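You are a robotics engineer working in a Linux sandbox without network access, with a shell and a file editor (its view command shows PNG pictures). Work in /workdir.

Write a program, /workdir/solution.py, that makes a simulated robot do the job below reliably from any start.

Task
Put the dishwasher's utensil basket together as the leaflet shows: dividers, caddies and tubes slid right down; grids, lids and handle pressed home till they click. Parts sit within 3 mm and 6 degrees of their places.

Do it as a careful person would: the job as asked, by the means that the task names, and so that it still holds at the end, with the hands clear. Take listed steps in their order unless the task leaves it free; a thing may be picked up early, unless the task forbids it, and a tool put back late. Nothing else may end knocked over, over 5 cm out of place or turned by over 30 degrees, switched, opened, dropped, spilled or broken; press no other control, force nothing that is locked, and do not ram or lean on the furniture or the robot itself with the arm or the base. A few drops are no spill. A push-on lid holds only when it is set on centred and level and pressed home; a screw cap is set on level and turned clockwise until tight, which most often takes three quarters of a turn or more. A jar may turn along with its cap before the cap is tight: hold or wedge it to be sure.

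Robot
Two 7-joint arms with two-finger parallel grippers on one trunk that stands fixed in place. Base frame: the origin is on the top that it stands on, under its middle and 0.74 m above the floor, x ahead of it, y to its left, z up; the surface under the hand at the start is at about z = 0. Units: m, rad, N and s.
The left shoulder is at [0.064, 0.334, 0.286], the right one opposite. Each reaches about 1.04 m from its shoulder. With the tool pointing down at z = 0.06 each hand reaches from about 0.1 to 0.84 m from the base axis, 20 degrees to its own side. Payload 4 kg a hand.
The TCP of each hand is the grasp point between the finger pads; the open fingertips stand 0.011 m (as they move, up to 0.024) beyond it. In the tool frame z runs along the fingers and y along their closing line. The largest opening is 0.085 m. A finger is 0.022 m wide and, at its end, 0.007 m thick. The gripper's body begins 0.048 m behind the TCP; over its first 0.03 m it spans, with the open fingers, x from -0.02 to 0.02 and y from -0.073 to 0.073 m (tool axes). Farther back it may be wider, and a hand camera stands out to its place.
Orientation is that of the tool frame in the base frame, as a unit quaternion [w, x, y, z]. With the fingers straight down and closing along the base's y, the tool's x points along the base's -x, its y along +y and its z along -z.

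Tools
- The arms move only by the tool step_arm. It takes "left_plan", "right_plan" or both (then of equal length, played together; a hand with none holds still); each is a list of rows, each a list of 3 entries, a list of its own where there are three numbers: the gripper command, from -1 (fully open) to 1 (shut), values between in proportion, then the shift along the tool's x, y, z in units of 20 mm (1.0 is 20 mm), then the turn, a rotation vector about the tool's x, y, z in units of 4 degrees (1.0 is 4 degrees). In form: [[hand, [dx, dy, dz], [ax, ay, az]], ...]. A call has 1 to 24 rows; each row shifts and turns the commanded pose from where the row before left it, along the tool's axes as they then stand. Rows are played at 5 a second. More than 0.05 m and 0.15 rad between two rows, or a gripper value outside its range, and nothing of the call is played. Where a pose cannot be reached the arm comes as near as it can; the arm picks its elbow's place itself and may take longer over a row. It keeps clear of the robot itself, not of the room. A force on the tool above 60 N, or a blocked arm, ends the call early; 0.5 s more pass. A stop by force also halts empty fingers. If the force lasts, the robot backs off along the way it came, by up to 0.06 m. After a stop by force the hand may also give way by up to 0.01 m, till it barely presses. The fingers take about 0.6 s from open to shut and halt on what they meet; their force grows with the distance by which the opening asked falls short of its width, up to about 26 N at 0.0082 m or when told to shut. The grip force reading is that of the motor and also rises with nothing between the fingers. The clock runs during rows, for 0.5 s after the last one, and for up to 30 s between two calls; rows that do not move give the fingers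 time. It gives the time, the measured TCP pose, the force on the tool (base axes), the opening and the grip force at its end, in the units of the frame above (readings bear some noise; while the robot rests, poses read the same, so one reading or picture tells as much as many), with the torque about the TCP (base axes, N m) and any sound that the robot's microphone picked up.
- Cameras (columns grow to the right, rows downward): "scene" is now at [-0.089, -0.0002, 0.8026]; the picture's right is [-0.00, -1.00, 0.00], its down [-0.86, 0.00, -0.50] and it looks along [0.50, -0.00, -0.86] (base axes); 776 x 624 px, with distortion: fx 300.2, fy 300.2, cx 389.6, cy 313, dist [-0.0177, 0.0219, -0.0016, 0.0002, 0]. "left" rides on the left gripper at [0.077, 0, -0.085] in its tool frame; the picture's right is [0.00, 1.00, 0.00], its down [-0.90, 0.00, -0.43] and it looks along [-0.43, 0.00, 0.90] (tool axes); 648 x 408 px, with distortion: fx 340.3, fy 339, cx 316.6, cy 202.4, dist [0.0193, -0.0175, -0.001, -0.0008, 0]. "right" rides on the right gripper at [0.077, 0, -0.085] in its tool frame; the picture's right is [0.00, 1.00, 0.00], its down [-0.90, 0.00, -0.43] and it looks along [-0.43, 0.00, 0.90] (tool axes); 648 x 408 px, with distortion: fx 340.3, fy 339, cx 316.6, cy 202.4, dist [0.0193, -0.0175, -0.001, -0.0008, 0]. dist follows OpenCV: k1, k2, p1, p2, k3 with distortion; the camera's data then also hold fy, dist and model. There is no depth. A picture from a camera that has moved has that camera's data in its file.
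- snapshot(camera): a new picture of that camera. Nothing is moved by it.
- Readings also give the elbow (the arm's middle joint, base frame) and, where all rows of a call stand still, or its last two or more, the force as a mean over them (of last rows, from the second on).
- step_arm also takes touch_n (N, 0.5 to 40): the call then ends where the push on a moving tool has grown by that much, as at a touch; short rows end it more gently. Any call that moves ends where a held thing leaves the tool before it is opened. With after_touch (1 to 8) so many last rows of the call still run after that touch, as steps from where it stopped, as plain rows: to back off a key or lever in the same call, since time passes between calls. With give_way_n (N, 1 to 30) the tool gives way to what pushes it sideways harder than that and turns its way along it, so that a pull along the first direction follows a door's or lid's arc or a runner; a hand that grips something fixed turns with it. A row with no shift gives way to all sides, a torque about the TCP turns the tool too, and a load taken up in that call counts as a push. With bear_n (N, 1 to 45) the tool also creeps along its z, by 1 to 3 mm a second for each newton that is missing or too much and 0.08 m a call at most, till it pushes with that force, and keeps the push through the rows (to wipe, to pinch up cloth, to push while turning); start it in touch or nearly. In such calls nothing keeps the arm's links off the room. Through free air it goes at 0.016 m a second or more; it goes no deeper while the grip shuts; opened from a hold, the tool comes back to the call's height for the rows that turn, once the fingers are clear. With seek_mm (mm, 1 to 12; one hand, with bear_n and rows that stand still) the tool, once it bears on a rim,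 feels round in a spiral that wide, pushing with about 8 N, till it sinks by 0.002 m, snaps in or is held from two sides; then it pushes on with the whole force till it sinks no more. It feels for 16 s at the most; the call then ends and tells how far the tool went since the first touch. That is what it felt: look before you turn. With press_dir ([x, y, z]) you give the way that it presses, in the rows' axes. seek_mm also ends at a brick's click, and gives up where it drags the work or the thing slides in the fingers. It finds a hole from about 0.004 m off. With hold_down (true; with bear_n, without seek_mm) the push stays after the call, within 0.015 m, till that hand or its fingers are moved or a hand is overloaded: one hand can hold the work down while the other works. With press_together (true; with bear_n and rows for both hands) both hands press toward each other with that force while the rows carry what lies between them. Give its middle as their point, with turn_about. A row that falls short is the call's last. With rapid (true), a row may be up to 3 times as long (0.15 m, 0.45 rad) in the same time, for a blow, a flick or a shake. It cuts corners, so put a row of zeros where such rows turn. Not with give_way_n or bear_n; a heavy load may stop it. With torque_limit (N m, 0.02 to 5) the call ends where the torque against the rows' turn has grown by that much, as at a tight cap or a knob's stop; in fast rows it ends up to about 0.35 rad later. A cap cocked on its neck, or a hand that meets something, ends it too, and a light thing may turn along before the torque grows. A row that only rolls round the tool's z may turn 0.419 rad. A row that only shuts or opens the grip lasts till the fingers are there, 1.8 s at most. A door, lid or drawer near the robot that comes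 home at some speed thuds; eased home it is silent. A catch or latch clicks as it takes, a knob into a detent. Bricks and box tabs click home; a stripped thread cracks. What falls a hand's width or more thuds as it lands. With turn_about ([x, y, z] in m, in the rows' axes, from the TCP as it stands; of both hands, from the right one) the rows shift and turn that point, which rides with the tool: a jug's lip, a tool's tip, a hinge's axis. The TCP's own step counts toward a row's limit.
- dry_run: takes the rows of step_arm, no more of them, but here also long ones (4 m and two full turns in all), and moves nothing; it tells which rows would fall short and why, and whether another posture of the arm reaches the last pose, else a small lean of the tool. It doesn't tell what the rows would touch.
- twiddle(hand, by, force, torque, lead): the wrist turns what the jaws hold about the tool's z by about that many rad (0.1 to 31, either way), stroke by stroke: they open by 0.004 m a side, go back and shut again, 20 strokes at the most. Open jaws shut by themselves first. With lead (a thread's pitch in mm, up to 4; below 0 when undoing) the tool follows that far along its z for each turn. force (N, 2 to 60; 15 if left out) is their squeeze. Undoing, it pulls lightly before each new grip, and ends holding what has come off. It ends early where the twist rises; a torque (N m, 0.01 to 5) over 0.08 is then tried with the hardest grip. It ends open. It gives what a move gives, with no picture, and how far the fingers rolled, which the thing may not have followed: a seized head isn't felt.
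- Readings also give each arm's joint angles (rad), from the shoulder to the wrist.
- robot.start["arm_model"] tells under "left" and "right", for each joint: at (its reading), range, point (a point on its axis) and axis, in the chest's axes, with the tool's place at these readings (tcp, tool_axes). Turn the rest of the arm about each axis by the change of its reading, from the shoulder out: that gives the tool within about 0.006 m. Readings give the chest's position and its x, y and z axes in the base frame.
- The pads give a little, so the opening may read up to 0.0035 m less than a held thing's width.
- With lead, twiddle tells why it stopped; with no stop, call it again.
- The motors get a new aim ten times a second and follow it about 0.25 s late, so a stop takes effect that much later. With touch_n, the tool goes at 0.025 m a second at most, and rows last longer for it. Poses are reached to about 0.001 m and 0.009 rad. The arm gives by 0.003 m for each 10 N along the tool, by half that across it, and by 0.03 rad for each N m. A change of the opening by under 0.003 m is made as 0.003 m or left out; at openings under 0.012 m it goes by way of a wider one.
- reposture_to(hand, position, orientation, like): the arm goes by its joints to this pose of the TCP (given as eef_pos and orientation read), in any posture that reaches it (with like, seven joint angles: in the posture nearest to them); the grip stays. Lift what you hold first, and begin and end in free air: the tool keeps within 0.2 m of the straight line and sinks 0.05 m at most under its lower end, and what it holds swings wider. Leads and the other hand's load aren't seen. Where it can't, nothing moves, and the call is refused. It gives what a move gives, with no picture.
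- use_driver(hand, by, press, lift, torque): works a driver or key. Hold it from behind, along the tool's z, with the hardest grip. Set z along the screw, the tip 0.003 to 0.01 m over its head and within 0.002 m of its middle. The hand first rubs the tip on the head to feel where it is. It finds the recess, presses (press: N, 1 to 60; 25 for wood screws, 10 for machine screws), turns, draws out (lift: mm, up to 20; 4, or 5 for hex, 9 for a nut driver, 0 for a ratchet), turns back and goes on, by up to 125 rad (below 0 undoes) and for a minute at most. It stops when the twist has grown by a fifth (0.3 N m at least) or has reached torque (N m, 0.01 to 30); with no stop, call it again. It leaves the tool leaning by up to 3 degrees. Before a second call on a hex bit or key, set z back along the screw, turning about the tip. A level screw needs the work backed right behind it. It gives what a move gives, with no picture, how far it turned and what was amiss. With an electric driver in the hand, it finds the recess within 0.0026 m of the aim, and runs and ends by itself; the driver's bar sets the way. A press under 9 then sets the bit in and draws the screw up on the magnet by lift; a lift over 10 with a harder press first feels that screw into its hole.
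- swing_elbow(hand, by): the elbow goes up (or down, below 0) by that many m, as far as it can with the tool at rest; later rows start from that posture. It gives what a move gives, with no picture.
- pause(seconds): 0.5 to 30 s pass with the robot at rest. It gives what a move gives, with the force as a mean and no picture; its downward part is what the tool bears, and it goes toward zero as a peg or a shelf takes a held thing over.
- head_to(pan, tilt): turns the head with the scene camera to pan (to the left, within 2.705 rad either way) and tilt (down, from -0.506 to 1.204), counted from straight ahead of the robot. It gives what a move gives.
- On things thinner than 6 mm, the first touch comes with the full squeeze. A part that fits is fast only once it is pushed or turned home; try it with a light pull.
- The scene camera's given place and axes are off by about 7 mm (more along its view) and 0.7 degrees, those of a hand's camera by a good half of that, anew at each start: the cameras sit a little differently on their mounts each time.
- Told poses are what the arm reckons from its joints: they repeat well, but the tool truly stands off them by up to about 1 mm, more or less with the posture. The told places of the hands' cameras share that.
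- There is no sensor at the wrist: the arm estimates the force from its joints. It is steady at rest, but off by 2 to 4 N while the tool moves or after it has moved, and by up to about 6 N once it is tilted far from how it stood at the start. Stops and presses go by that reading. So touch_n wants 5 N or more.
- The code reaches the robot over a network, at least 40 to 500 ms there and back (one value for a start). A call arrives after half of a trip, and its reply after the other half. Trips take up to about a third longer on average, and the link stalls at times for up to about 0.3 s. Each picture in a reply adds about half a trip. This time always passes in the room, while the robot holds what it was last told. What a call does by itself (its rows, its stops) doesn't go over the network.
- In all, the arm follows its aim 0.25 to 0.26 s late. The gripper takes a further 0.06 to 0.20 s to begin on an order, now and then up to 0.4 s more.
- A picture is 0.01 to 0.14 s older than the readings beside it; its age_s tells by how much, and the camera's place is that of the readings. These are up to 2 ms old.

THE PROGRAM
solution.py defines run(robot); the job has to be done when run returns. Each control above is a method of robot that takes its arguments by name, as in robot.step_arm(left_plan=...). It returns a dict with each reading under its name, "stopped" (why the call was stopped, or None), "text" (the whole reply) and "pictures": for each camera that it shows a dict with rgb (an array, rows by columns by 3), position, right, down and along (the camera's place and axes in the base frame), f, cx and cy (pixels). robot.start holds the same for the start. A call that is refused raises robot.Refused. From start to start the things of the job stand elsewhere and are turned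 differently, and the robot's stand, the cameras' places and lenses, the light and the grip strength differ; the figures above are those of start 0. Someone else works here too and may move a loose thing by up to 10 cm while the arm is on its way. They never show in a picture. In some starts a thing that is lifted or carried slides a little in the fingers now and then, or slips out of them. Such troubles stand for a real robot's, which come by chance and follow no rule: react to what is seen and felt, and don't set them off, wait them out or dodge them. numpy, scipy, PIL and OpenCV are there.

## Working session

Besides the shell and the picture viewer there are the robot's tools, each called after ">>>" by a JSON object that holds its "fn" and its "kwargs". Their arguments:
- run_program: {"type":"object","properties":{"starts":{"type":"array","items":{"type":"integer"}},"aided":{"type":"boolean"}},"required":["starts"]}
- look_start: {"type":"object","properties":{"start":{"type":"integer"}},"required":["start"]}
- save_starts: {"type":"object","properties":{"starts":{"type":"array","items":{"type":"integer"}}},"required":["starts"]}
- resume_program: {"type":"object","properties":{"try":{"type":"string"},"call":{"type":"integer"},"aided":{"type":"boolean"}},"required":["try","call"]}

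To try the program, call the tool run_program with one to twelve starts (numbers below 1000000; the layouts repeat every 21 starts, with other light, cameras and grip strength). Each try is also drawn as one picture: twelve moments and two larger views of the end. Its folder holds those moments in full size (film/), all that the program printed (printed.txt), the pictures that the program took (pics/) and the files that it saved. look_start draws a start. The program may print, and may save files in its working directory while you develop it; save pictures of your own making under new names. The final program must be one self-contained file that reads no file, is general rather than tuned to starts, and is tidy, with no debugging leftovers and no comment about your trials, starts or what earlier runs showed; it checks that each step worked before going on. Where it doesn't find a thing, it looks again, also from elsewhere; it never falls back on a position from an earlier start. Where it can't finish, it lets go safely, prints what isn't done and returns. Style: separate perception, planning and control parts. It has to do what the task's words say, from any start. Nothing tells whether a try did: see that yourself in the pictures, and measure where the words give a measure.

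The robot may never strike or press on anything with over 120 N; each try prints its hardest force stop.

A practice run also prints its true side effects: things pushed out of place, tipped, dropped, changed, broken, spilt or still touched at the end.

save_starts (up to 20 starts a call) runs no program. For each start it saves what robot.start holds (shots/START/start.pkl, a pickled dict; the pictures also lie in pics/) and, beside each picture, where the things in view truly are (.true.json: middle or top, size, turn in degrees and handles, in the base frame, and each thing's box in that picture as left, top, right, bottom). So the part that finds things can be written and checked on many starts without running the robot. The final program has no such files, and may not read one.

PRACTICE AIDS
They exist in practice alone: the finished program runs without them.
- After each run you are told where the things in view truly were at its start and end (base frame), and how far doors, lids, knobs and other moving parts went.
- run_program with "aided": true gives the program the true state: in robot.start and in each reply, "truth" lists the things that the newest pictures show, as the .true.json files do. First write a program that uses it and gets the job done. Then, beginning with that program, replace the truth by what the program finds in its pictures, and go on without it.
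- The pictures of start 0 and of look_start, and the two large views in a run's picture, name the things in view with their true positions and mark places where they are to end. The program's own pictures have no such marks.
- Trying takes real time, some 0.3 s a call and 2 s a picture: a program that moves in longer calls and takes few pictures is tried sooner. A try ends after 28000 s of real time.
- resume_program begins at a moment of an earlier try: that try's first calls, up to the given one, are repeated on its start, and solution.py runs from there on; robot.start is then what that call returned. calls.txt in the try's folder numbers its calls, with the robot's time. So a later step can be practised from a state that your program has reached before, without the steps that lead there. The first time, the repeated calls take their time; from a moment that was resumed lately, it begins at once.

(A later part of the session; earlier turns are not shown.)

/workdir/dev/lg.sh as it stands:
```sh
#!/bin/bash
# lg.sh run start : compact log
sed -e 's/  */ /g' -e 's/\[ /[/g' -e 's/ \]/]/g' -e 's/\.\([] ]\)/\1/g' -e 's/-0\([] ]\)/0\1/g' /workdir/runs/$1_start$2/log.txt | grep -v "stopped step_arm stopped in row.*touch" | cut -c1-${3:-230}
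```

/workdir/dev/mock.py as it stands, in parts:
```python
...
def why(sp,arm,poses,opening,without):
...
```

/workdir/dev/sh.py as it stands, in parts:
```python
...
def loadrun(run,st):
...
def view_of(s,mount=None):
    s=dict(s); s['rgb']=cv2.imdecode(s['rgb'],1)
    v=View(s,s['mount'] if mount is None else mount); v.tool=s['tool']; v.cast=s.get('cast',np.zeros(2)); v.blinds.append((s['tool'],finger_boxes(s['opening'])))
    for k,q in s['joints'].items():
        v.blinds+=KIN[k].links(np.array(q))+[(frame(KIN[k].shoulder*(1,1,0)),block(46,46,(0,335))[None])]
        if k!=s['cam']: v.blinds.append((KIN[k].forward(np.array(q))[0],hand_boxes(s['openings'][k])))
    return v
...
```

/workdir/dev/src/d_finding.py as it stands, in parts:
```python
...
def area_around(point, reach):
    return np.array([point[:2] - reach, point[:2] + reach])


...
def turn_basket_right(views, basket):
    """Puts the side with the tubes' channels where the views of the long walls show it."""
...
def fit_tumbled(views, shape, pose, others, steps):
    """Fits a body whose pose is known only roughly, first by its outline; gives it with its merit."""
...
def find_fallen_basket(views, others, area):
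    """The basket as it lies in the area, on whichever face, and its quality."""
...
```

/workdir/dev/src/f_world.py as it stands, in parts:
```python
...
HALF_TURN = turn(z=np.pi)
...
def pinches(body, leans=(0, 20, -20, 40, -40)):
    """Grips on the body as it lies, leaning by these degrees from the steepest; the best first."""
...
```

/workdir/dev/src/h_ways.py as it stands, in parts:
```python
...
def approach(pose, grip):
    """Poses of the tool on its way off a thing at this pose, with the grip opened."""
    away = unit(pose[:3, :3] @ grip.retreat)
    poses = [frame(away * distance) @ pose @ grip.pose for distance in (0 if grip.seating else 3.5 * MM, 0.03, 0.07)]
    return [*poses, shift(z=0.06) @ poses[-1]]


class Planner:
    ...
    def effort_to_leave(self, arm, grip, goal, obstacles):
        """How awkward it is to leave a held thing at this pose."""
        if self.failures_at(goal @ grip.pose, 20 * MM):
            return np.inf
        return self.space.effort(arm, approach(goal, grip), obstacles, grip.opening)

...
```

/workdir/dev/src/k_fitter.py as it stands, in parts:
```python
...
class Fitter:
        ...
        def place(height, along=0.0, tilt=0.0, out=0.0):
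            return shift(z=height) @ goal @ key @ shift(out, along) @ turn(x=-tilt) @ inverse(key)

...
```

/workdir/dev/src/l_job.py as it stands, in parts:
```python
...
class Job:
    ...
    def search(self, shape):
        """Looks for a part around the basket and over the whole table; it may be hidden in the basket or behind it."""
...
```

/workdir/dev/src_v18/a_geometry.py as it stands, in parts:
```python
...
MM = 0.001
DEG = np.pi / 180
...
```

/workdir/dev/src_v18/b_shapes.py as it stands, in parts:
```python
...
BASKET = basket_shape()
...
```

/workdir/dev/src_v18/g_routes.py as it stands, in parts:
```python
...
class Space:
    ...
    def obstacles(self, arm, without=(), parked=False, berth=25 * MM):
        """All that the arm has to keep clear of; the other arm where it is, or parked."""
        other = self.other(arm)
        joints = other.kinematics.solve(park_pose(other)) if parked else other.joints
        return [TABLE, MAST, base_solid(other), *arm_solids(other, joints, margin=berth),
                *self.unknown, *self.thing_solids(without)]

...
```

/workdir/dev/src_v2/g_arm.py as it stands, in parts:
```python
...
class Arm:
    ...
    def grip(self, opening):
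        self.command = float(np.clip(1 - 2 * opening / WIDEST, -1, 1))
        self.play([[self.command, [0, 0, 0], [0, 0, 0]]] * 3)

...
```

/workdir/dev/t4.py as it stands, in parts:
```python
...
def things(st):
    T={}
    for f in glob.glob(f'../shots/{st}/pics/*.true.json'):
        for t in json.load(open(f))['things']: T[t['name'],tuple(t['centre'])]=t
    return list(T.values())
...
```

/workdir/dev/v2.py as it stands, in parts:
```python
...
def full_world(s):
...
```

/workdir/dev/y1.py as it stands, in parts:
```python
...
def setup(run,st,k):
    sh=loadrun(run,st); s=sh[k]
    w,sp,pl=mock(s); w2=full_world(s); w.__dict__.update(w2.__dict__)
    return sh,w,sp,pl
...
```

>>> {"fn": "run_program", "kwargs": {"starts": [15,3,8,11], "aided": true}}

```text
start 15: the program ran to its end; ended at 325 s after 98 calls; force stops 0; side effects: none; picture: runs/058_start15/film.png
truly, at the start (base frame, m): utensil basket middle [0.445, 0.146, 0.05], turned -89.0 degrees; basket divider middle [0.427, 0.522, 0.052], turned -91.0 degrees; side caddy middle [0.293, 0.522, 0.039], turned 145.0 degrees; chopstick tube middle [0.443, -0.19, 0.044], turned 173.0 degrees; basket divider middle [0.426, 0.447, 0.052], turned -91.0 degrees; side caddy middle [0.24, 0.393, 0.039], turned 17.0 degrees; chopstick tube middle [0.433, -0.269, 0.044], turned 173.0 degrees; caddy lid middle [0.343, -0.217, 0.017], turned -97.0 degrees; fork grid middle [0.146, -0.11, 0.015], turned -83.0 degrees; spoon grid middle [0.266, -0.201, 0.017], turned -1.0 degrees; caddy lid middle [0.333, -0.295, 0.017], turned -97.0 degrees; fork grid middle [0.219, -0.28, 0.017], turned -97.0 degrees; spoon grid middle [0.363, -0.141, 0.017], turned -97.0 degrees; basket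 handle middle [0.424, 0.37, 0.082], turned -91.0 degrees; utensil basket leaflet middle [0.64, 0.135, 0.133], turned -90.0 degrees; grid tray middle [0.323, -0.215, 0.006], turned -97.0 degrees
truly, at the end (base frame, m): utensil basket middle [0.284, 0.084, 0.049], turned 27.0 degrees; basket divider middle [0.427, 0.522, 0.052], turned -91.0 degrees; side caddy middle [0.293, 0.522, 0.039], turned 145.0 degrees; chopstick tube middle [0.443, -0.19, 0.044], turned 173.0 degrees; basket divider middle [0.426, 0.447, 0.052], turned -91.0 degrees; side caddy middle [0.24, 0.393, 0.039], turned 17.0 degrees; chopstick tube middle [0.433, -0.269, 0.044], turned 173.0 degrees; caddy lid middle [0.343, -0.217, 0.017], turned -97.0 degrees; fork grid middle [0.146, -0.11, 0.015], turned -83.0 degrees; spoon grid middle [0.266, -0.201, 0.017], turned -1.0 degrees; caddy lid middle [0.333, -0.295, 0.017], turned -97.0 degrees; fork grid middle [0.219, -0.28, 0.017], turned -97.0 degrees; spoon grid middle [0.363, -0.141, 0.017], turned -97.0 degrees; basket handle middle [0.424, 0.37, 0.082], turned -91.0 degrees; checked napkin middle [0.13, -0.519, 0.017], its own corners [[0.077, -0.516, 0.025], [0.139, -0.607, 0.003], [0.106, -0.561, 0.032], [0.07, -0.408, 0.003]], 19% lying open; divider tray middle [0.366, 0.448, 0.012], turned -91.0 degrees
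Not done: divider, divider, spoon grid, spoon grid, fork grid, fork grid, caddy, caddy, caddy lid, caddy lid, tube, tube, handle

start 3: the program ran to its end; ended at 340 s after 101 calls; force stops 0; side effects: none; picture: runs/058_start3/film.png
truly, at the start (base frame, m): utensil basket middle [0.427, 0.164, 0.05], turned -79.0 degrees; basket divider middle [0.388, 0.52, 0.052], turned -89.0 degrees; chopstick tube middle [0.456, -0.14, 0.044], turned -180.0 degrees; basket divider middle [0.389, 0.445, 0.052], turned -89.0 degrees; side caddy middle [0.224, 0.37, 0.039], turned 143.0 degrees; chopstick tube middle [0.456, -0.22, 0.044], turned -180.0 degrees; caddy lid middle [0.36, -0.18, 0.017], turned -90.0 degrees; fork grid middle [0.245, -0.102, 0.017], turned -90.0 degrees; spoon grid middle [0.245, -0.18, 0.017], turned -90.0 degrees; caddy lid middle [0.36, -0.258, 0.017], turned -90.0 degrees; fork grid middle [0.245, -0.258, 0.017], turned -90.0 degrees; spoon grid middle [0.37, -0.102, 0.017], turned -90.0 degrees; basket handle middle [0.391, 0.369, 0.082], turned -89.0 degrees; utensil basket leaflet middle [0.637, 0.152, 0.133], turned -92.0 degrees; grid tray middle [0.34, -0.18, 0.006], turned -90.0 degrees
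truly, at the end (base frame, m): utensil basket middle [0.237, 0.104, 0.049], turned 73.0 degrees; basket divider middle [0.388, 0.52, 0.052], turned -89.0 degrees; side caddy middle [0.29, 0.625, 0.035], turned -34.0 degrees; chopstick tube middle [0.456, -0.14, 0.044], turned -180.0 degrees; basket divider middle [0.389, 0.445, 0.052], turned -89.0 degrees; side caddy middle [0.224, 0.37, 0.039], turned 143.0 degrees; chopstick tube middle [0.456, -0.22, 0.044], turned -180.0 degrees; caddy lid middle [0.36, -0.18, 0.017], turned -90.0 degrees; fork grid middle [0.245, -0.102, 0.017], turned -90.0 degrees; spoon grid middle [0.245, -0.18, 0.017], turned -90.0 degrees; caddy lid middle [0.36, -0.258, 0.017], turned -90.0 degrees; fork grid middle [0.245, -0.258, 0.017], turned -90.0 degrees; spoon grid middle [0.37, -0.102, 0.017], turned -90.0 degrees; basket handle middle [0.391, 0.369, 0.082], turned -89.0 degrees; checked napkin middle [0.13, -0.519, 0.017], its own corners [[0.077, -0.516, 0.025], [0.139, -0.607, 0.003], [0.106, -0.561, 0.032], [0.07, -0.408, 0.003]], 19% lying open; divider tray middle [0.329, 0.444, 0.012], turned -89.0 degrees
Not done: divider, divider, spoon grid, spoon grid, fork grid, fork grid, caddy, caddy, caddy lid, caddy lid, tube, tube, handle

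start 8: the program ran to its end; ended at 1345 s after 402 calls; force stops 0; side effects: none; picture: runs/058_start8/film.png
truly, at the start (base frame, m): utensil basket middle [0.451, 0.161, 0.05], turned -92.0 degrees; basket divider middle [0.384, 0.519, 0.052], turned -89.0 degrees; side caddy middle [0.236, 0.495, 0.039], turned 1.0 degrees; chopstick tube middle [0.456, -0.14, 0.044], turned -180.0 degrees; basket divider middle [0.386, 0.444, 0.052], turned -89.0 degrees; side caddy middle [0.265, 0.413, 0.039], turned -130.0 degrees; chopstick tube middle [0.456, -0.22, 0.044], turned -180.0 degrees; caddy lid middle [0.36, -0.18, 0.017], turned -90.0 degrees; fork grid middle [0.245, -0.102, 0.017], turned -90.0 degrees; spoon grid middle [0.245, -0.18, 0.017], turned -90.0 degrees; caddy lid middle [0.36, -0.258, 0.017], turned -90.0 degrees; fork grid middle [0.245, -0.258, 0.017], turned -90.0 degrees; spoon grid middle [0.37, -0.102, 0.017], turned -90.0 degrees; basket handle middle [0.388, 0.368, 0.082], turned -89.0 degrees; grid tray middle [0.34, -0.18, 0.006], turned -90.0 degrees; utensil basket leaflet middle [0.63, 0.224, 0.133], turned -89.0 degrees
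truly, at the end (base frame, m): utensil basket middle [0.451, 0.161, 0.05], turned -92.0 degrees; basket divider middle [0.384, 0.519, 0.052], turned -89.0 degrees; side caddy middle [0.236, 0.495, 0.039], turned 1.0 degrees; chopstick tube middle [0.456, -0.14, 0.044], turned -180.0 degrees; basket divider middle [0.386, 0.444, 0.052], turned -89.0 degrees; side caddy middle [0.265, 0.413, 0.039], turned -130.0 degrees; chopstick tube middle [0.456, -0.22, 0.044], turned -180.0 degrees; caddy lid middle [0.36, -0.18, 0.017], turned -90.0 degrees; fork grid middle [0.245, -0.102, 0.017], turned -90.0 degrees; spoon grid middle [0.245, -0.18, 0.017], turned -90.0 degrees; caddy lid middle [0.36, -0.258, 0.017], turned -90.0 degrees; fork grid middle [0.245, -0.258, 0.017], turned -90.0 degrees; spoon grid middle [0.37, -0.102, 0.017], turned -90.0 degrees; basket handle middle [0.388, 0.368, 0.082], turned -89.0 degrees; checked napkin middle [0.13, -0.519, 0.017], its own corners [[0.077, -0.516, 0.025], [0.139, -0.607, 0.003], [0.106, -0.561, 0.032], [0.07, -0.408, 0.003]], 19% lying open; divider tray middle [0.326, 0.442, 0.012], turned -89.0 degrees
Not done: divider, divider, spoon grid, spoon grid, fork grid, fork grid, caddy, caddy, caddy lid, caddy lid, tube, tube, handle

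start 11: the program ran to its end; ended at 1580 s after 477 calls; force stops 0; side effects: none; picture: runs/058_start11/film.png
truly, at the start (base frame, m): utensil basket middle [0.42, 0.09, 0.05], turned -103.0 degrees; basket divider middle [0.404, 0.475, 0.052], turned -91.0 degrees; side caddy middle [0.241, 0.457, 0.039], turned -87.0 degrees; chopstick tube middle [0.456, -0.19, 0.044], turned -180.0 degrees; basket divider middle [0.402, 0.4, 0.052], turned -91.0 degrees; side caddy middle [0.252, 0.348, 0.039], turned -1.0 degrees; chopstick tube middle [0.456, -0.27, 0.044], turned -180.0 degrees; caddy lid middle [0.36, -0.23, 0.017], turned -90.0 degrees; fork grid middle [0.27, -0.138, 0.017], turned 160.0 degrees; spoon grid middle [0.245, -0.23, 0.017], turned -90.0 degrees; caddy lid middle [0.36, -0.308, 0.017], turned -90.0 degrees; fork grid middle [0.245, -0.308, 0.017], turned -90.0 degrees; spoon grid middle [0.37, -0.152, 0.017], turned -90.0 degrees; basket handle middle [0.4, 0.323, 0.082], turned -91.0 degrees; utensil basket leaflet middle [0.631, 0.064, 0.133], turned -87.0 degrees; grid tray middle [0.34, -0.23, 0.006], turned -90.0 degrees
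truly, at the end (base frame, m): utensil basket middle [0.135, 0.486, 0.058], turned 44.0 degrees; basket divider middle [0.404, 0.475, 0.052], turned -91.0 degrees; side caddy middle [0.244, 0.449, 0.039], turned -79.0 degrees; chopstick tube middle [0.456, -0.19, 0.044], turned -180.0 degrees; basket divider middle [0.402, 0.4, 0.052], turned -91.0 degrees; side caddy middle [0.252, 0.348, 0.039], turned -1.0 degrees; chopstick tube middle [0.456, -0.27, 0.044], turned -180.0 degrees; caddy lid middle [0.36, -0.23, 0.017], turned -90.0 degrees; fork grid middle [0.27, -0.138, 0.017], turned 160.0 degrees; spoon grid middle [0.245, -0.23, 0.017], turned -90.0 degrees; caddy lid middle [0.36, -0.308, 0.017], turned -90.0 degrees; fork grid middle [0.245, -0.308, 0.017], turned -90.0 degrees; spoon grid middle [0.37, -0.152, 0.017], turned -90.0 degrees; basket handle middle [0.4, 0.323, 0.082], turned -91.0 degrees; checked napkin middle [0.13, -0.569, 0.017], its own corners [[0.077, -0.566, 0.025], [0.139, -0.657, 0.003], [0.106, -0.611, 0.032], [0.07, -0.458, 0.003]], 19% lying open; divider tray middle [0.342, 0.401, 0.012], turned -91.0 degrees
, line 3239, in experiment
    try: job.advance(w.next_seats())
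         ~~~~~~~~~~~^^^^^^^^^^^^^^^^
  File "solution.py", line 2966, in advance
    return self.retrieve_basket()
           ~~~~~~~~~~~~~~~~~~~~^^
  File "solution.py", line 3097, in retrieve_basket
    raise GivenUp("the basket fell and couldn't be stood up again")
<run_path>.GivenUp: the basket fell and couldn't be stood up again
```

```bash
cd /workdir/dev; cp clean_v18.py ../solution.py; for s in 15 3 8 11; do echo "#### $s"; ./lg.sh 058 $s 200 | grep -v "basket? \| world \|recheck\| mount \| route " | cut -c1-210 | head -70; done
```

```text
#### 15
 145.8 c56 p17 basket [(np.float64(0.6309379570701577), 312), (np.float64(0.27338976333594717), 220)]
 197.5 c65 p18 gripped 0.0067 [0.1 -0.5 0.1 -0.1 -0.1 0.2]
 205.1 c68 p18 DROP tilt [0.271 0.019 0.246]
 206.9 c69 p18 heard thud
 288.0 c96 p26 found basket 0.77 [0.283 0.085 0.049] [0 -1 0] [(np.float64(0.5892907800682696), 606), (np.float64(0.18366486011950459), 450)] truth[-0.9, 0.8, -0.1, -0.1] tilt 90
 288.0 c96 p26 retrieve [-141.5 -107.3 45.4 -89 52.9 87.4] None
 288.0 c96 p26 TROUBLE no hand gets at the fallen basket
 324.7 c98 p26 cpu 117
#### 3
 145.4 c57 p17 basket [(np.float64(0.2858621817606131), 220), (np.float64(0.7006025318250624), 308)]
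 197.4 c66 p18 gripped 0.0067 [0.4 0 0.2 -0.1 -0.1 0.1]
 206.9 c69 p18 DROP tilt [0.272 0.036 0.232]
 208.8 c70 p18 heard thud
 300.5 c100 p26 found basket 0.76 [0.236 0.103 0.049] [0 -1 0] [(np.float64(0.6202221589052291), 579), (np.float64(0.25777084436683323), 435)] truth[-1.0, -0.8, 0.1, 0.3] tilt 90
 300.5 c100 p26 retrieve [-145 -61.1 45.5 -114.7 5 111.4] None
 300.5 c100 p26 TROUBLE no hand gets at the fallen basket
 339.8 c101 p26 cpu 117
#### 8
 145.4 c56 p17 basket [(np.float64(0.5286974059498164), 312), (np.float64(0.31321947285612234), 220)]
 198.6 c65 p18 gripped 0.0067 [-0.1 -0.1 -0.1 0 -0.1 0.2]
 207.4 c69 p18 DROP tilt [0.261 0.088 0.199]
 209.3 c70 p18 heard thud
 289.9 c97 p26 found basket 0.73 [0.294 0.058 0.05] [0 0 1] [(np.float64(0.6564826942094545), 337), (np.float64(0.3243571857966217), 291)] truth[0.1, -0.8, 0.3, 0.0] tilt 0
 289.9 c97 p26 retrieve [-161 -98.8 0.4 0.1 0.1 105.8] ('left', array([-4., -42., 82]), array([0., 0., -1]), np.float64(0.8))
 337.4 c104 p27 see basket 0.77 [-0.2 1.4 0.1 0.2 0.1 0.1] truth[-0.0, 0.5, 0.4, 0.1] tilt 0
 343.7 c107 p27 gripped 0.0072 [-0.1 -0.5 -0.1 0.2 0 0.1]
 381.3 c123 p31 -> LAY False False False
 381.3 c123 p31 basket back [0 0 0 0 0 0]
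 490.6 c158 p40 found basket 0.72 [0.451 0.161 0.05] [0 0 1] [(np.float64(0.6609708665197069), 292), (np.float64(0.31796764577253966), 194)] truth[-0.3, 0.5, -0.3, 0.2] tilt 0
 490.6 c158 p40 retrieve [0.1 -0.1 -0.3 0.1 0.2 -0.1] False
 552.4 c170 p44 follow basket 0.77 [0.5 -0.3 0 0 0 0.1] truth[0.0, 0.2, -0.0, 0.2] tilt 0
 552.4 c170 p44 RECOVERED [0.5 -0.4 0 0 0 0] truth[0.0, 0.2, -0.0, 0.2] tilt 0
 578.7 c179 p45 gripped 0.0067 [-0.2 -0.1 -0.5 0 -0.1 0.1]
 588.9 c183 p45 DROP park [0.32 -0.601 0.375]
 590.7 c184 p45 heard thud
 680.1 c211 p53 found basket 0.77 [0.494 -0.753 0.049] [0 -1 0] [(np.float64(0.6305587909524187), 585), (np.float64(0.26078132721464886), 425)] truth[-0.0, -0.9, -0.3, -0.3] tilt 90
 680.1 c211 p53 retrieve [8.9 -952.7 45.2 -39 84.2 41.8] ('right', array([-100., -17., 101]), array([0 , 0.5 , -0.87]), np.float64(6.6))
 722.0 c216 p54 see basket 0.56 [0.8 0.4 0.4 -0.1 0.1 -0.1] truth[0.8, -0.6, -0.0, -0.4] tilt 90
 728.6 c219 p54 gripped 0.0029 [-0.6 -0.1 0.3 -0.2 0 -0.1]
 764.4 c234 p58 -> LAY False False False
 764.4 c234 p58 basket back [0 0 0 0 0 0]
 886.9 c271 p67 found basket 0.73 [0.45 0.161 0.05] [0 0 1] [(np.float64(0.6177793449051919), 144), (np.float64(0.32955875907219084), 99)] truth[-0.2, -0.3, -0.4, 0.5] tilt 0
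 886.9 c271 p67 retrieve [-0.8 0.2 -0.3 0 0.2 0.2] False
 947.6 c283 p71 follow basket 0.77 [0.6 -0.2 -0.1 0 0 0] truth[0.2, -0.4, -0.1, 0.5] tilt 0
 947.6 c283 p71 RECOVERED [-0.3 0 0 0 0 0.2] truth[0.2, -0.4, -0.1, 0.5] tilt 0
 973.0 c292 p72 gripped 0.0067 [-0.1 0.2 0.1 -0.1 -0.2 0.2]
 995.0 c300 p72 DROP pour [0.235 0.094 0.135]
1079.9 c329 p80 found basket 0.7 [0.247 0.086 0.109] [1 0 0] [(np.float64(0.39635923488753927), 212), (np.float64(0.6326539342855838), 207)] truth[1.0, -1.3, 0.4, 26.9] tilt 90
1079.9 c329 p80 retrieve [-247.1 -44.6 109.6 -43.1 98.5 -97.1] ('right', array([3., -42., 101]), array([-0.5 , 0 , -0.87]), np.float64(6.6))
1115.3 c334 p81 see basket 0.66 [0.4 -0.5 0.3 0.1 0 0.1] truth[1.5, -1.7, 0.7, -12.2] tilt 90
1121.9 c337 p81 gripped 0.0067 [-0.2 0.3 -0.4 -0.1 0.1 -0.1]
1155.1 c352 p85 -> LAY False False False
1155.1 c352 p85 basket back [0 0 0 0 0 0]
1280.5 c389 p94 found basket 0.73 [0.451 0.161 0.05] [0 0 1] [(np.float64(0.7250228662465317), 144), (np.float64(0.3728991852728481), 95)] truth[0.2, 0.1, -0.1, -0.2] tilt 0
1280.5 c389 p94 retrieve [0.6 0.5 0 0.1 0.2 -0.5] False
1336.3 c401 p98 follow basket 0.76 [0.2 -0.2 0 0 0 0] truth[0.3, -0.1, -0.0, -0.2] tilt 0
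1336.3 c401 p98 RECOVERED [0.8 0.3 0.1 0 0 -0.5] truth[0.3, -0.1, -0.0, -0.2] tilt 0
1345.4 c402 p98 cpu 396
#### 11
 143.8 c56 p17 basket [(np.float64(0.27818829194162925), 220), (np.float64(0.5286964863752592), 312)]
 189.2 c64 p18 gripped 0.0068 [-0.1 0 -0.5 0 0 -0.2]
 195.7 c67 p18 DROP tilt [0.335 0.053 0.215]
 197.5 c68 p18 heard thud
 295.1 c96 p26 found basket 0.76 [0.307 0.154 0.05] [0 0 1] [(np.float64(0.6518669030417059), 195), (np.float64(0.33654993241666387), 294)] truth[0.1, -0.5, -0.4, 0.1] tilt 0
 295.1 c96 p26 retrieve [-114.3 63.1 -0.4 -0.1 0 -10.7] ('left', array([-4., -42., 82]), array([-0., 0., -1]), np.float64(0.9))
 341.9 c103 p27 see basket 0.79 [0.4 0.8 0.4 0 0 0] truth[0.4, 0.3, 0.1, 0.1] tilt 0
 348.3 c106 p27 gripped 0.0072 [-0.1 -0.2 -0.3 -0.3 0 0.1]
 385.9 c122 p31 -> LAY False False False
 385.9 c122 p31 basket back [0 0 0 0 0 0]
 496.4 c157 p40 found basket 0.77 [0.423 0.091 0.05] [0 0 1] [(np.float64(0.7227186253803324), 288), (np.float64(0.3698849367364782), 181)] truth[0.8, 0.2, 0.1, -0.4] tilt 0
 496.4 c157 p40 retrieve [1.7 0.5 0 0 0 -0.2] False
 559.0 c169 p44 follow basket 0.75 [-0.3 0.1 0 0 0 0] truth[0.6, 0.3, -0.0, -0.5] tilt 0
 559.0 c169 p44 RECOVERED [1.4 0.6 -0.1 0 0 -0.2] truth[0.6, 0.3, -0.0, -0.5] tilt 0
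 581.2 c177 p45 gripped 0.0068 [-0.4 0.1 0.1 0.1 -0.1 -0.1]
 593.0 c181 p45 DROP park [0.241 0.624 0.335]
 594.9 c182 p45 heard thud
 674.6 c209 p53 found basket 0.49 [0.137 0.485 0.051] [0.01 0 1] [(np.float64(0.422605325202803), 353), (np.float64(0.2697547044388829), 401)] truth[1.8, -0.7, -6.6, 0.1] tilt 5
 674.6 c209 p53 retrieve [-290.3 398.5 1.4 -0.1 -0.7 147.3] ('left', array([100., -11., 102]), array([0., -0., -1]), np.float64(1.7))
 715.4 c214 p54 see basket 0.46 [3.3 -4.1 0 -0.4 -0.2 -2.4] truth[4.9, -4.6, -6.6, -2.4] tilt 5
 723.0 c218 p55 see basket 0.49 [3.2 -4.3 0.4 -0.5 -0.2 -2.4] truth[4.7, -4.6, -6.1, -2.3] tilt 5
 723.0 c218 p55 TROUBLE the basket isn't where it was
 787.1 c243 p63 found basket 0.49 [0.137 0.486 0.052] [0 0 1] [(np.float64(0.4100295741238869), 303), (np.float64(0.3186289618869666), 363)] truth[2.4, -0.5, -6.5, -1.4] tilt 5
 787.1 c243 p63 retrieve [-289.9 398.3 1.5 0 0.1 145.8] ('left', array([104., -9., 73]), array([0., 0., -1]), np.float64(1.7))
 828.0 c248 p64 see basket 0.45 [2.4 -3.4 0.8 0.1 -0.4 -0.7] truth[4.5, -4.0, -5.7, -2.1] tilt 5
 835.7 c252 p65 see basket 0.47 [2.8 -3.9 0.5 -0.3 0.6 -1.1] truth[5.7, -4.2, -6.0, -2.5] tilt 5
 835.7 c252 p65 TROUBLE the basket isn't where it was
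 946.9 c300 p80 found basket 0.45 [0.14 0.479 0.051] [0 -0.01 1] [(np.float64(0.3644899370041171), 346), (np.float64(0.2867010469225375), 383)] truth[4.6, -7.2, -7.4, -0.7] tilt 5
 946.9 c300 p80 retrieve [-287.3 391.4 0.5 -0.6 0.2 146.5] ('left', array([71., 43., 82]), array([-0., 0., -1]), np.float64(3.4))
 990.3 c305 p81 see basket 0.35 [-0.9 0.3 0.5 0.6 0.6 0.2] truth[4.2, -7.4, -7.0, -0.4] tilt 5
 999.6 c309 p82 see basket 0.38 [-0.6 0.3 0.4 0.4 0.5 0.1] truth[4.4, -7.3, -7.1, -0.6] tilt 5
 999.6 c309 p82 TROUBLE the basket isn't where it was
1064.4 c334 p90 found basket 0.48 [0.137 0.486 0.05] [0.01 0.01 1] [(np.float64(0.38246661298711215), 341), (np.float64(0.2747221309487582), 400)] truth[2.1, -0.1, -7.7, -1.3] tilt 5
1064.4 c334 p90 retrieve [-290 399.1 0.3 0.1 -0.7 145.9] ('left', array([31., 43., 102]), array([-0.01, 0 , -1]), np.float64(3.1))
1108.1 c339 p91 see basket 0.41 [0.1 -0.4 -0.1 0 -0.3 0.5] truth[1.9, -0.5, -7.7, -0.8] tilt 5
1117.4 c343 p92 see basket 0.44 [0.5 0 -0.7 0.4 -0.6 0.5] truth[2.2, -0.4, -8.3, -0.8] tilt 5
1117.4 c343 p92 TROUBLE the basket isn't where it was
1177.8 c368 p100 found basket 0.5 [0.136 0.485 0.052] [0 -0.01 1] [(np.float64(0.3767721038318307), 244), (np.float64(0.27764369729221566), 243)] truth[0.8, -0.8, -5.9, -0.6] tilt 5
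1177.8 c368 p100 retrieve [-291.1 397.7 2 -0.7 0.3 146.6] ('left', array([71., -44., 102]), array([-0., 0., -1]), np.float64(7.9))
1222.0 c373 p101 see basket 0.4 [4.3 1 0.5 1.7 -1.6 0.6] truth[3.7, -1.3, -5.5, -0.0] tilt 5
1231.8 c377 p102 see basket 0.4 [0.2 0 -0.1 0.3 0 0.1] truth[1.0, -1.0, -6.0, -0.6] tilt 5
1231.8 c377 p102 TROUBLE the basket isn't where it was
1250.2 c390 p106 refused it found no way there; nothing moved
1302.4 c403 p110 found basket 0.52 [0.136 0.486 0.051] [0.01 0 1] [(np.float64(0.3803388998298647), 435), (np.float64(0.2982626787871225), 458)] truth[1.2, -0.2, -6.6, -0.8] tilt 5
1302.4 c403 p110 retrieve [-290.8 399 1.4 -0.1 -0.6 146.4] ('left', array([2., -42., 101]), array([-0.43, 0 , -0.9]), np.float64(7.8))
1346.5 c407 p111 see basket 0.52 [2.9 -0.7 1.8 -0.4 -2.3 0.1] truth[2.1, -0.5, -4.7, -0.6] tilt 5
1355.2 c410 p112 see basket 0.49 [2 -0.6 0.5 -0.2 -1.3 0.1] truth[2.1, -0.6, -6.0, -0.6] tilt 5
1355.2 c410 p112 TROUBLE the basket isn't where it was
1421.2 c435 p120 found basket 0.49 [0.136 0.486 0.051] [0 0 1] [(np.float64(0.41186367369254034), 243), (np.float64(0.2972512489187306), 243)] truth[0.6, -0.4, -6.5, -1.3] tilt 5
1421.2 c435 p120 retrieve [-291.8 398.5 1.5 0.3 0 145.9] ('left', array([100., 17., 101]), array([0 , -0.43, -0.9]), np.float64(4.6))
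1458.7 c439 p121 see basket 0.34 [0.2 0.1 -0.1 -0.3 -0.2 -0.1] truth[0.6, -0.0, -6.6, -1.4] tilt 5
1463.2 c442 p122 see basket 0.42 [-0.7 0.5 0.1 0.1 0.4 0.1] truth[0.3, 0.0, -6.4, -1.2] tilt 5
1463.2 c442 p122 TROUBLE the basket isn't where it was
1525.7 c467 p130 found basket 0.47 [0.138 0.484 0.052] [0 -0.01 1] [(np.float64(0.3174307757469248), 346), (np.float64(0.2588019343543658), 403)] truth[2.7, -2.4, -6.4, -0.8] tilt 5
1525.7 c467 p130 retrieve [-289.3 396.1 1.5 -0.6 0.4 146.4] ('left', array([71., 43., 113]), array([0., 0., -1]), np.float64(4.8))
1570.2 c472 p131 see basket 0.4 [3.3 1.2 1.4 0.6 -0.9 0] truth[5.2, -1.6, -5.1, -0.8] tilt 5
1579.6 c476 p132 see basket 0.39 [0.7 -1 -0.4 -0.8 -0.2 0.6] truth[3.2, -2.6, -6.8, -0.3] tilt 5
1579.6 c476 p132 TROUBLE the basket isn't where it was
1579.6 c476 p132 Traceback (most recent call last):
 File "solution.py", line 3204, in run
 STATE['job'] = Job(robot); experiment(STATE['job'])
 ~~~~~~~~~~^^^^^^^^^^^^^^
 File "solution.py", line 3239, in experiment
 try: job.advance(w.next_seats())
 ~~~~~~~~~~~^^^^^^^^^^^^^^^^
 File "solution.py", line 2966, in advance
 return self.retrieve_basket()
 ~~~~~~~~~~~~~~~~~~~~^^
 File "solution.py", line 3097, in retrieve_basket
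 raise GivenUp("the basket fell and couldn't be stood up again")
```

```bash
cd /workdir/dev; cat mock.py | head -50; cat > z1.py <<'EOF'
from y1 import *
for st,k,pose in ((15,26,None),(3,26,None)):
    sh,w,sp,pl=setup(58,st,k)
    views=[mkview(s) for s in sh[k-3:k+1]] if 'mkview' in globals() else None
    print([n for n in globals() if 'view' in n.lower()])
    break
EOF
python3 z1.py
```

```text
from sh import *
class MockArm:
    def __init__(s,name,shot):
        s.name=name; s.kinematics=KIN[name]; s.joints=np.array(shot['joints'][name]); s.opening=shot['openings'][name]; s.load=None; s.grip=None
        s.pose=s.aim=s.kinematics.forward(s.joints)[0]
        s.camera=frame((0.077,0,-0.085),squared_up(np.column_stack([[0,1,0],[-0.9,0,-0.43],[-0.43,0,0.9]])))
    @property
    def held(s): return inverse(s.grip.pose)
def mock(shot):
    w=World(); w.things=world_of(shot); w.basket=w.things[0]
    sp=Space(w,[MockArm(n,shot) for n in ('left','right')]); sp.unknown=[]
    return w,sp,Planner(w,sp)
def why(sp,arm,poses,opening,without):
    obs=sp.obstacles(arm,without,parked=True); j=None
    for n,pose in enumerate(poses):
        j=arm.kinematics.solve(pose,j)
        if j is None: return f'no ik at {n}'
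        for i,s in enumerate(arm_solids(arm,j,opening)):
            for k,o in enumerate(obs+[base_solid(arm)]*(i>1)):
                if s.meets(o): return f'pose {n} solid {i} obstacle {k}/{len(obs)} at {np.round((o.low+o.high)/2,2)} sep {s.gap(o)*1e3:.1f}'
    return 'ok'
['View', 'best_views', 'view_of', 'views']
```

```bash
cd /workdir/dev; cat sh.py | head -40; cat > z1.py <<'EOF'
from y1 import *
from collections import Counter
import sys
out={}
for st,k in ((15,26),(3,26)):
    sh,w,sp,pl=setup(58,st,k)
    vs=[view_of(s) for s in sh[k-3:k+1]]
    b=w.basket; place=[p for n,p in sh[18]['world']][0]
    turn_basket_right(vs,b)
    print(st,b.middle,b.pose[:3,:3].round(2).tolist(),place[:3,3])
    t=time.time()
    grips=[replace(g,cost=g.cost+np.arccos(-g.pose[2,2])/(15*DEG)) for g in pinches(b,leans=(0,25,-25,45,-45,60,-60)) if g.pose[2,2]<-0.4]
    grips.sort(key=lambda g:g.cost); print(len(grips),time.time()-t)
    picks=list(islice(pl.picks(b,grips),60)); print(len(picks),time.time()-t)
    for p in picks[:60:3]:
        print(p.arm.name,(p.grip.pose[:3,3]/MM).round(),p.grip.pose[:3,2].round(2),p.grip.pose[:3,0].round(2),round(p.cost,1),[ (why(sp,p.arm,approach(g,p.grip),p.grip.opening,[b]), round(pl.effort_to_leave(p.arm,p.grip,g,sp.obstacles(p.arm,[b],parked=True)),1)) for g in (place,place@HALF_TURN)])
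EOF
python3 z1.py
```

```text
"""helpers for the run shots"""
from dv import *
from h_ways import *
import glob
BYNAME={s.name:s for s in (BASKET,DIVIDER,HANDLE,CADDY,TUBE,SPOON_GRID,FORK_GRID,LID,TRAY,LEAFLET)}
KIN={}; CAST={}
def loadrun(run,st):
    d=pickle.load(open(f'/workdir/runs/{run:03d}_start{st}/shots.pkl','rb'))
    for k in ('left','right'): KIN[k]=Kinematics(d['model'][k],shift(z=0.2857))
    CAST.clear(); casts={}
    for s in d['shots'][2:]:
        if not s['load'] and len(casts.setdefault(s['cam'],[]))<8:
            v=view_of(s); casts[s['cam']].append(colour_cast(v,v.blinds[0]))
    for s in d['shots']: s['cast']=np.median(casts.get(s['cam'],[[0.13,0.045]]),0)
    return d['shots']
def view_of(s,mount=None):
    s=dict(s); s['rgb']=cv2.imdecode(s['rgb'],1)
    v=View(s,s['mount'] if mount is None else mount); v.tool=s['tool']; v.cast=s.get('cast',np.zeros(2)); v.blinds.append((s['tool'],finger_boxes(s['opening'])))
    for k,q in s['joints'].items():
        v.blinds+=KIN[k].links(np.array(q))+[(frame(KIN[k].shoulder*(1,1,0)),block(46,46,(0,335))[None])]
        if k!=s['cam']: v.blinds.append((KIN[k].forward(np.array(q))[0],hand_boxes(s['openings'][k])))
    return v
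def world_of(s): return [Body(BYNAME[n],p.copy()) for n,p in s['world']]
def save(ims,name='/tmp/o.png',cols=2):
    h=max(i.shape[0] for i in ims); w=max(i.shape[1] for i in ims)
    rows=-(-len(ims)//cols); out=np.zeros((rows*h,min(cols,len(ims))*w,3),np.uint8)
    for k,i in enumerate(ims): out[k//cols*h:k//cols*h+i.shape[0],k%cols*w:k%cols*w+i.shape[1]]=i
    Image.fromarray(out).save(name)
if __name__=='__main__':
    sh=loadrun(int(sys.argv[1]),int(sys.argv[2])); ims=[]
    for k in eval(sys.argv[3]):
        im=np.ascontiguousarray(cv2.imdecode(sh[k]['rgb'],1)[::-1,::-1]); cv2.putText(im,f"p{k} {sh[k]['cam']} {sh[k]['t']:.0f}s",(5,20),0,0.6,(255,0,0),2); ims.append(im)
    save(ims,cols=int(sys.argv[4]) if len(sys.argv)>4 else 2)
15 [0.28 0.08 0.05] [[0.89, 0.0, -0.45], [0.45, 0.0, 0.89], [0.0, -1.0, -0.0]] [ 0.45  0.15 -0.  ]
40 2.903374671936035
2 2.9768292903900146
right [100.  13. 100.] [ 0.    0.91 -0.42] [0.   0.42 0.91] 10.3 [('pose 2 solid 0 obstacle 1/24 at [-0.03  0.    0.42] sep -14.2', inf), ('no ik at 0', inf)]
3 [0.24 0.1  0.05] [[0.29, 0.0, -0.96], [0.96, -0.0, 0.29], [-0.0, -1.0, -0.0]] [ 0.43  0.16 -0.  ]
40 2.8375654220581055
0 2.924971342086792
```

```bash
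cd /workdir/dev; cat > z2.py <<'EOF'
from y1 import *
sh=loadrun(58,11)
for k in (49,53,63,90):
    w=full_world(sh[k]); others=w.things[1:]
    vs=[view_of(s) for s in sh[k-3:k+1]]
    tr=[t for t in sh[k]['truth'] if 'utensil basket'==t['name']][0]; c=np.array(tr['centre'])
    t=time.time(); b,m=find_fallen_basket(vs,others,area_around(c,0.08)); print(k,round(m,2),((b.middle-c)/MM).round(1),round(time.time()-t))
    for steps in ((7,7,5,5,3,3,2,1.5),(12,10,7,7,5,5,3,3,2,1.5)):
        t=time.time(); b2,m2=fit_tumbled(vs,BASKET,b.pose,others,np.array(steps)*MM); print('   ',round(m2,2),((b2.middle-c)/MM).round(1),round(np.degrees(np.arccos(b2.pose[2,2])),1),tr['tilt'],round(time.time()-t))
EOF
python3 z2.py
```

```text
49 0.49 [ 5.  -2.  -7.3] 25
    0.74 [ 1.8 -1.   0. ] 4.6 5 2
    0.74 [ 1.8 -1.   0. ] 4.6 5 2
53 0.48 [ 0.5 -0.1 -6.6] 29
    0.77 [ 1.9 -0.4  0.3] 4.6 5 2
    0.77 [ 1.9 -0.4  0.3] 4.6 5 2
63 0.49 [ 2.5 -0.3 -6.6] 28
    0.74 [ 2.  -0.6  0.3] 4.7 5 2
    0.74 [ 2.  -0.6  0.3] 4.7 5 2
90 0.48 [ 0.5  0.4 -8. ] 29
    0.76 [ 1.9 -0.4  0.4] 4.6 5 2
    0.76 [ 1.9 -0.4  0.4] 4.6 5 2
```

```bash
cd /workdir/dev; for s in 15 3 8 11; do grep "basket? " ../runs/058_start$s/log.txt | python3 -c "
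import sys,re
from itertools import groupby
L=[(l.split()[2],re.findall(r'\[(.*?)\]',l)[0].split(),float(re.search(r'\] (\d\.\d+) ',l).group(1))) for l in sys.stdin]
for k,g in list(groupby(L,key=lambda x:x[0]))[:16]: print(k,' '.join(f'{a[0][:-1]}/{a[1][:-1]}:{m}' for _,a,m in g))
"; echo; done
```

```text
p22 
p26 

p22 
p26 

p22 
p26 
p36 
p40 
p49 
p53 
p63 
p67 
p76 
p80 
p90 
p94 

p22 
p26 
p36 
p40 
p49 
p53 
p59 
p63 
p76 
p80 
p86 
p90 
p96 
p100 
p106 
p110 
```

```bash
cd /workdir/dev; for s in 15 3 8 11; do grep "basket? " ../runs/058_start$s/log.txt | python3 -c "
import sys,re
from itertools import groupby
L=[(l.split()[2],re.findall(r'\[(.*?)\]',l)[0].split(),float(re.search(r'\] (\d\.\d+) ',l).group(1))) for l in sys.stdin]
for k,g in groupby(L,key=lambda x:x[0]): print(k,' '.join(f'{a[0][:-1]}/{a[1][:-1]}:{m}' for _,a,m in g))
" | head -12; echo; done
```

```text
p22 0/0:0.43 0/0:0.42 90/0:0.61 90/0:0.51 -90/0:0.78 -90/0:0.78 0/90:0.33 0/90:0.32 180/0:0.42 180/0:0.44
p26 0/0:0.4 0/0:0.4 90/0:0.53 90/0:0.53 -90/0:0.77 -90/0:0.77 0/90:0.31 0/90:0.3 180/0:0.46 180/0:0.46

p22 0/0:0.39 0/0:0.39 90/0:0.63 90/0:0.48 -90/0:0.72 -90/0:0.59 0/90:0.32 0/90:0.35 180/0:0.46 180/0:0.45
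p26 0/0:0.41 0/0:0.41 90/0:0.53 90/0:0.53 -90/0:0.76 -90/0:0.76 0/90:0.37 0/90:0.33 180/0:0.45 180/0:0.45

p22 0/0:0.74 0/0:0.55 90/0:0.42 90/0:0.44 -90/0:0.43 -90/0:0.42 0/90:0.35 0/90:0.35 180/0:0.48 180/0:0.49
p26 0/0:0.73 0/0:0.73 90/0:0.44 90/0:0.44 -90/0:0.44 -90/0:0.44 0/90:0.32 0/90:0.29 180/0:0.48 180/0:0.48
p36 0/0:0.74 0/0:0.56 90/0:0.46 90/0:0.46 -90/0:0.45 -90/0:0.47 0/90:0.39 0/90:0.39 180/0:0.49 180/0:0.45
p40 0/0:0.72 0/0:0.72 90/0:0.46 90/0:0.46 -90/0:0.46 -90/0:0.46 0/90:0.36 0/90:0.37 180/0:0.51 180/0:0.51
p49 0/0:0.41 0/0:0.43 90/0:0.55 90/0:0.54 -90/0:0.76 -90/0:0.76 0/90:0.4 0/90:0.39 180/0:0.47 180/0:0.5
p53 0/0:0.38 0/0:0.38 90/0:0.58 90/0:0.58 -90/0:0.77 -90/0:0.77 0/90:0.33 0/90:0.3 180/0:0.42 180/0:0.42
p63 0/0:0.75 0/0:0.75 90/0:0.44 90/0:0.44 -90/0:0.43 -90/0:0.42 0/90:0.39 0/90:0.39 180/0:0.49 180/0:0.41
p67 0/0:0.73 0/0:0.73 90/0:0.47 90/0:0.47 -90/0:0.45 -90/0:0.43 0/90:0.39 0/90:0.41 180/0:0.52 180/0:0.52
p76 0/0:0.36 0/0:0.43 90/0:0.37 90/0:0.37 -90/0:0.35 -90/0:0.41 0/90:0.71 0/90:0.71 180/0:0.37 180/0:0.36
p80 0/0:0.42 0/0:0.39 90/0:0.39 90/0:0.37 -90/0:0.38 -90/0:0.39 0/90:0.7 0/90:0.7 180/0:0.41 180/0:0.4
p90 0/0:0.76 0/0:0.56 90/0:0.46 90/0:0.45 -90/0:0.44 -90/0:0.46 0/90:0.41 0/90:0.41 180/0:0.48 180/0:0.45
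p94 0/0:0.73 0/0:0.73 90/0:0.45 90/0:0.45 -90/0:0.45 -90/0:0.45 0/90:0.4 0/90:0.4 180/0:0.53 180/0:0.53

p22 0/0:0.76 0/0:0.54 90/0:0.45 90/0:0.42 -90/0:0.44 -90/0:0.44 0/90:0.33 0/90:0.34 180/0:0.51 180/0:0.51
p26 0/0:0.76 0/0:0.76 90/0:0.42 90/0:0.42 -90/0:0.43 -90/0:0.43 0/90:0.35 0/90:0.32 180/0:0.48 180/0:0.48
p36 0/0:0.79 0/0:0.53 90/0:0.46 90/0:0.44 -90/0:0.43 -90/0:0.43 0/90:0.38 0/90:0.39 180/0:0.5 180/0:0.44
p40 0/0:0.77 0/0:0.77 90/0:0.45 90/0:0.45 -90/0:0.41 -90/0:0.41 0/90:0.36 0/90:0.36 180/0:0.52 180/0:0.52
p49 0/0:0.53 0/0:0.5 90/0:0.43 90/0:0.45 -90/0:0.43 -90/0:0.4 0/90:0.38 0/90:0.38 180/0:0.47 180/0:0.47
p53 0/0:0.49 0/0:0.46 90/0:0.42 90/0:0.42 -90/0:0.41 -90/0:0.41 0/90:0.34 0/90:0.35 180/0:0.43 180/0:0.43
p59 0/0:0.5 0/0:0.43 90/0:0.43 90/0:0.4 -90/0:0.43 -90/0:0.4 0/90:0.36 0/90:0.35 180/0:0.43 180/0:0.42
p63 0/0:0.49 0/0:0.49 90/0:0.42 90/0:0.42 -90/0:0.44 -90/0:0.43 0/90:0.37 0/90:0.37 180/0:0.47 180/0:0.44
p76 0/0:0.52 0/0:0.45 90/0:0.44 90/0:0.43 -90/0:0.43 -90/0:0.41 0/90:0.43 0/90:0.42 180/0:0.46 180/0:0.46
p80 0/0:0.45 0/0:0.44 90/0:0.44 90/0:0.44 -90/0:0.42 -90/0:0.43 0/90:0.35 0/90:0.35 180/0:0.45 180/0:0.45
p86 0/0:0.49 0/0:0.49 90/0:0.45 90/0:0.45 -90/0:0.45 -90/0:0.45 0/90:0.38 0/90:0.37 180/0:0.46 180/0:0.46
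p90 0/0:0.48 0/0:0.48 90/0:0.43 90/0:0.43 -90/0:0.42 -90/0:0.42 0/90:0.35 0/90:0.36 180/0:0.44 180/0:0.44
```

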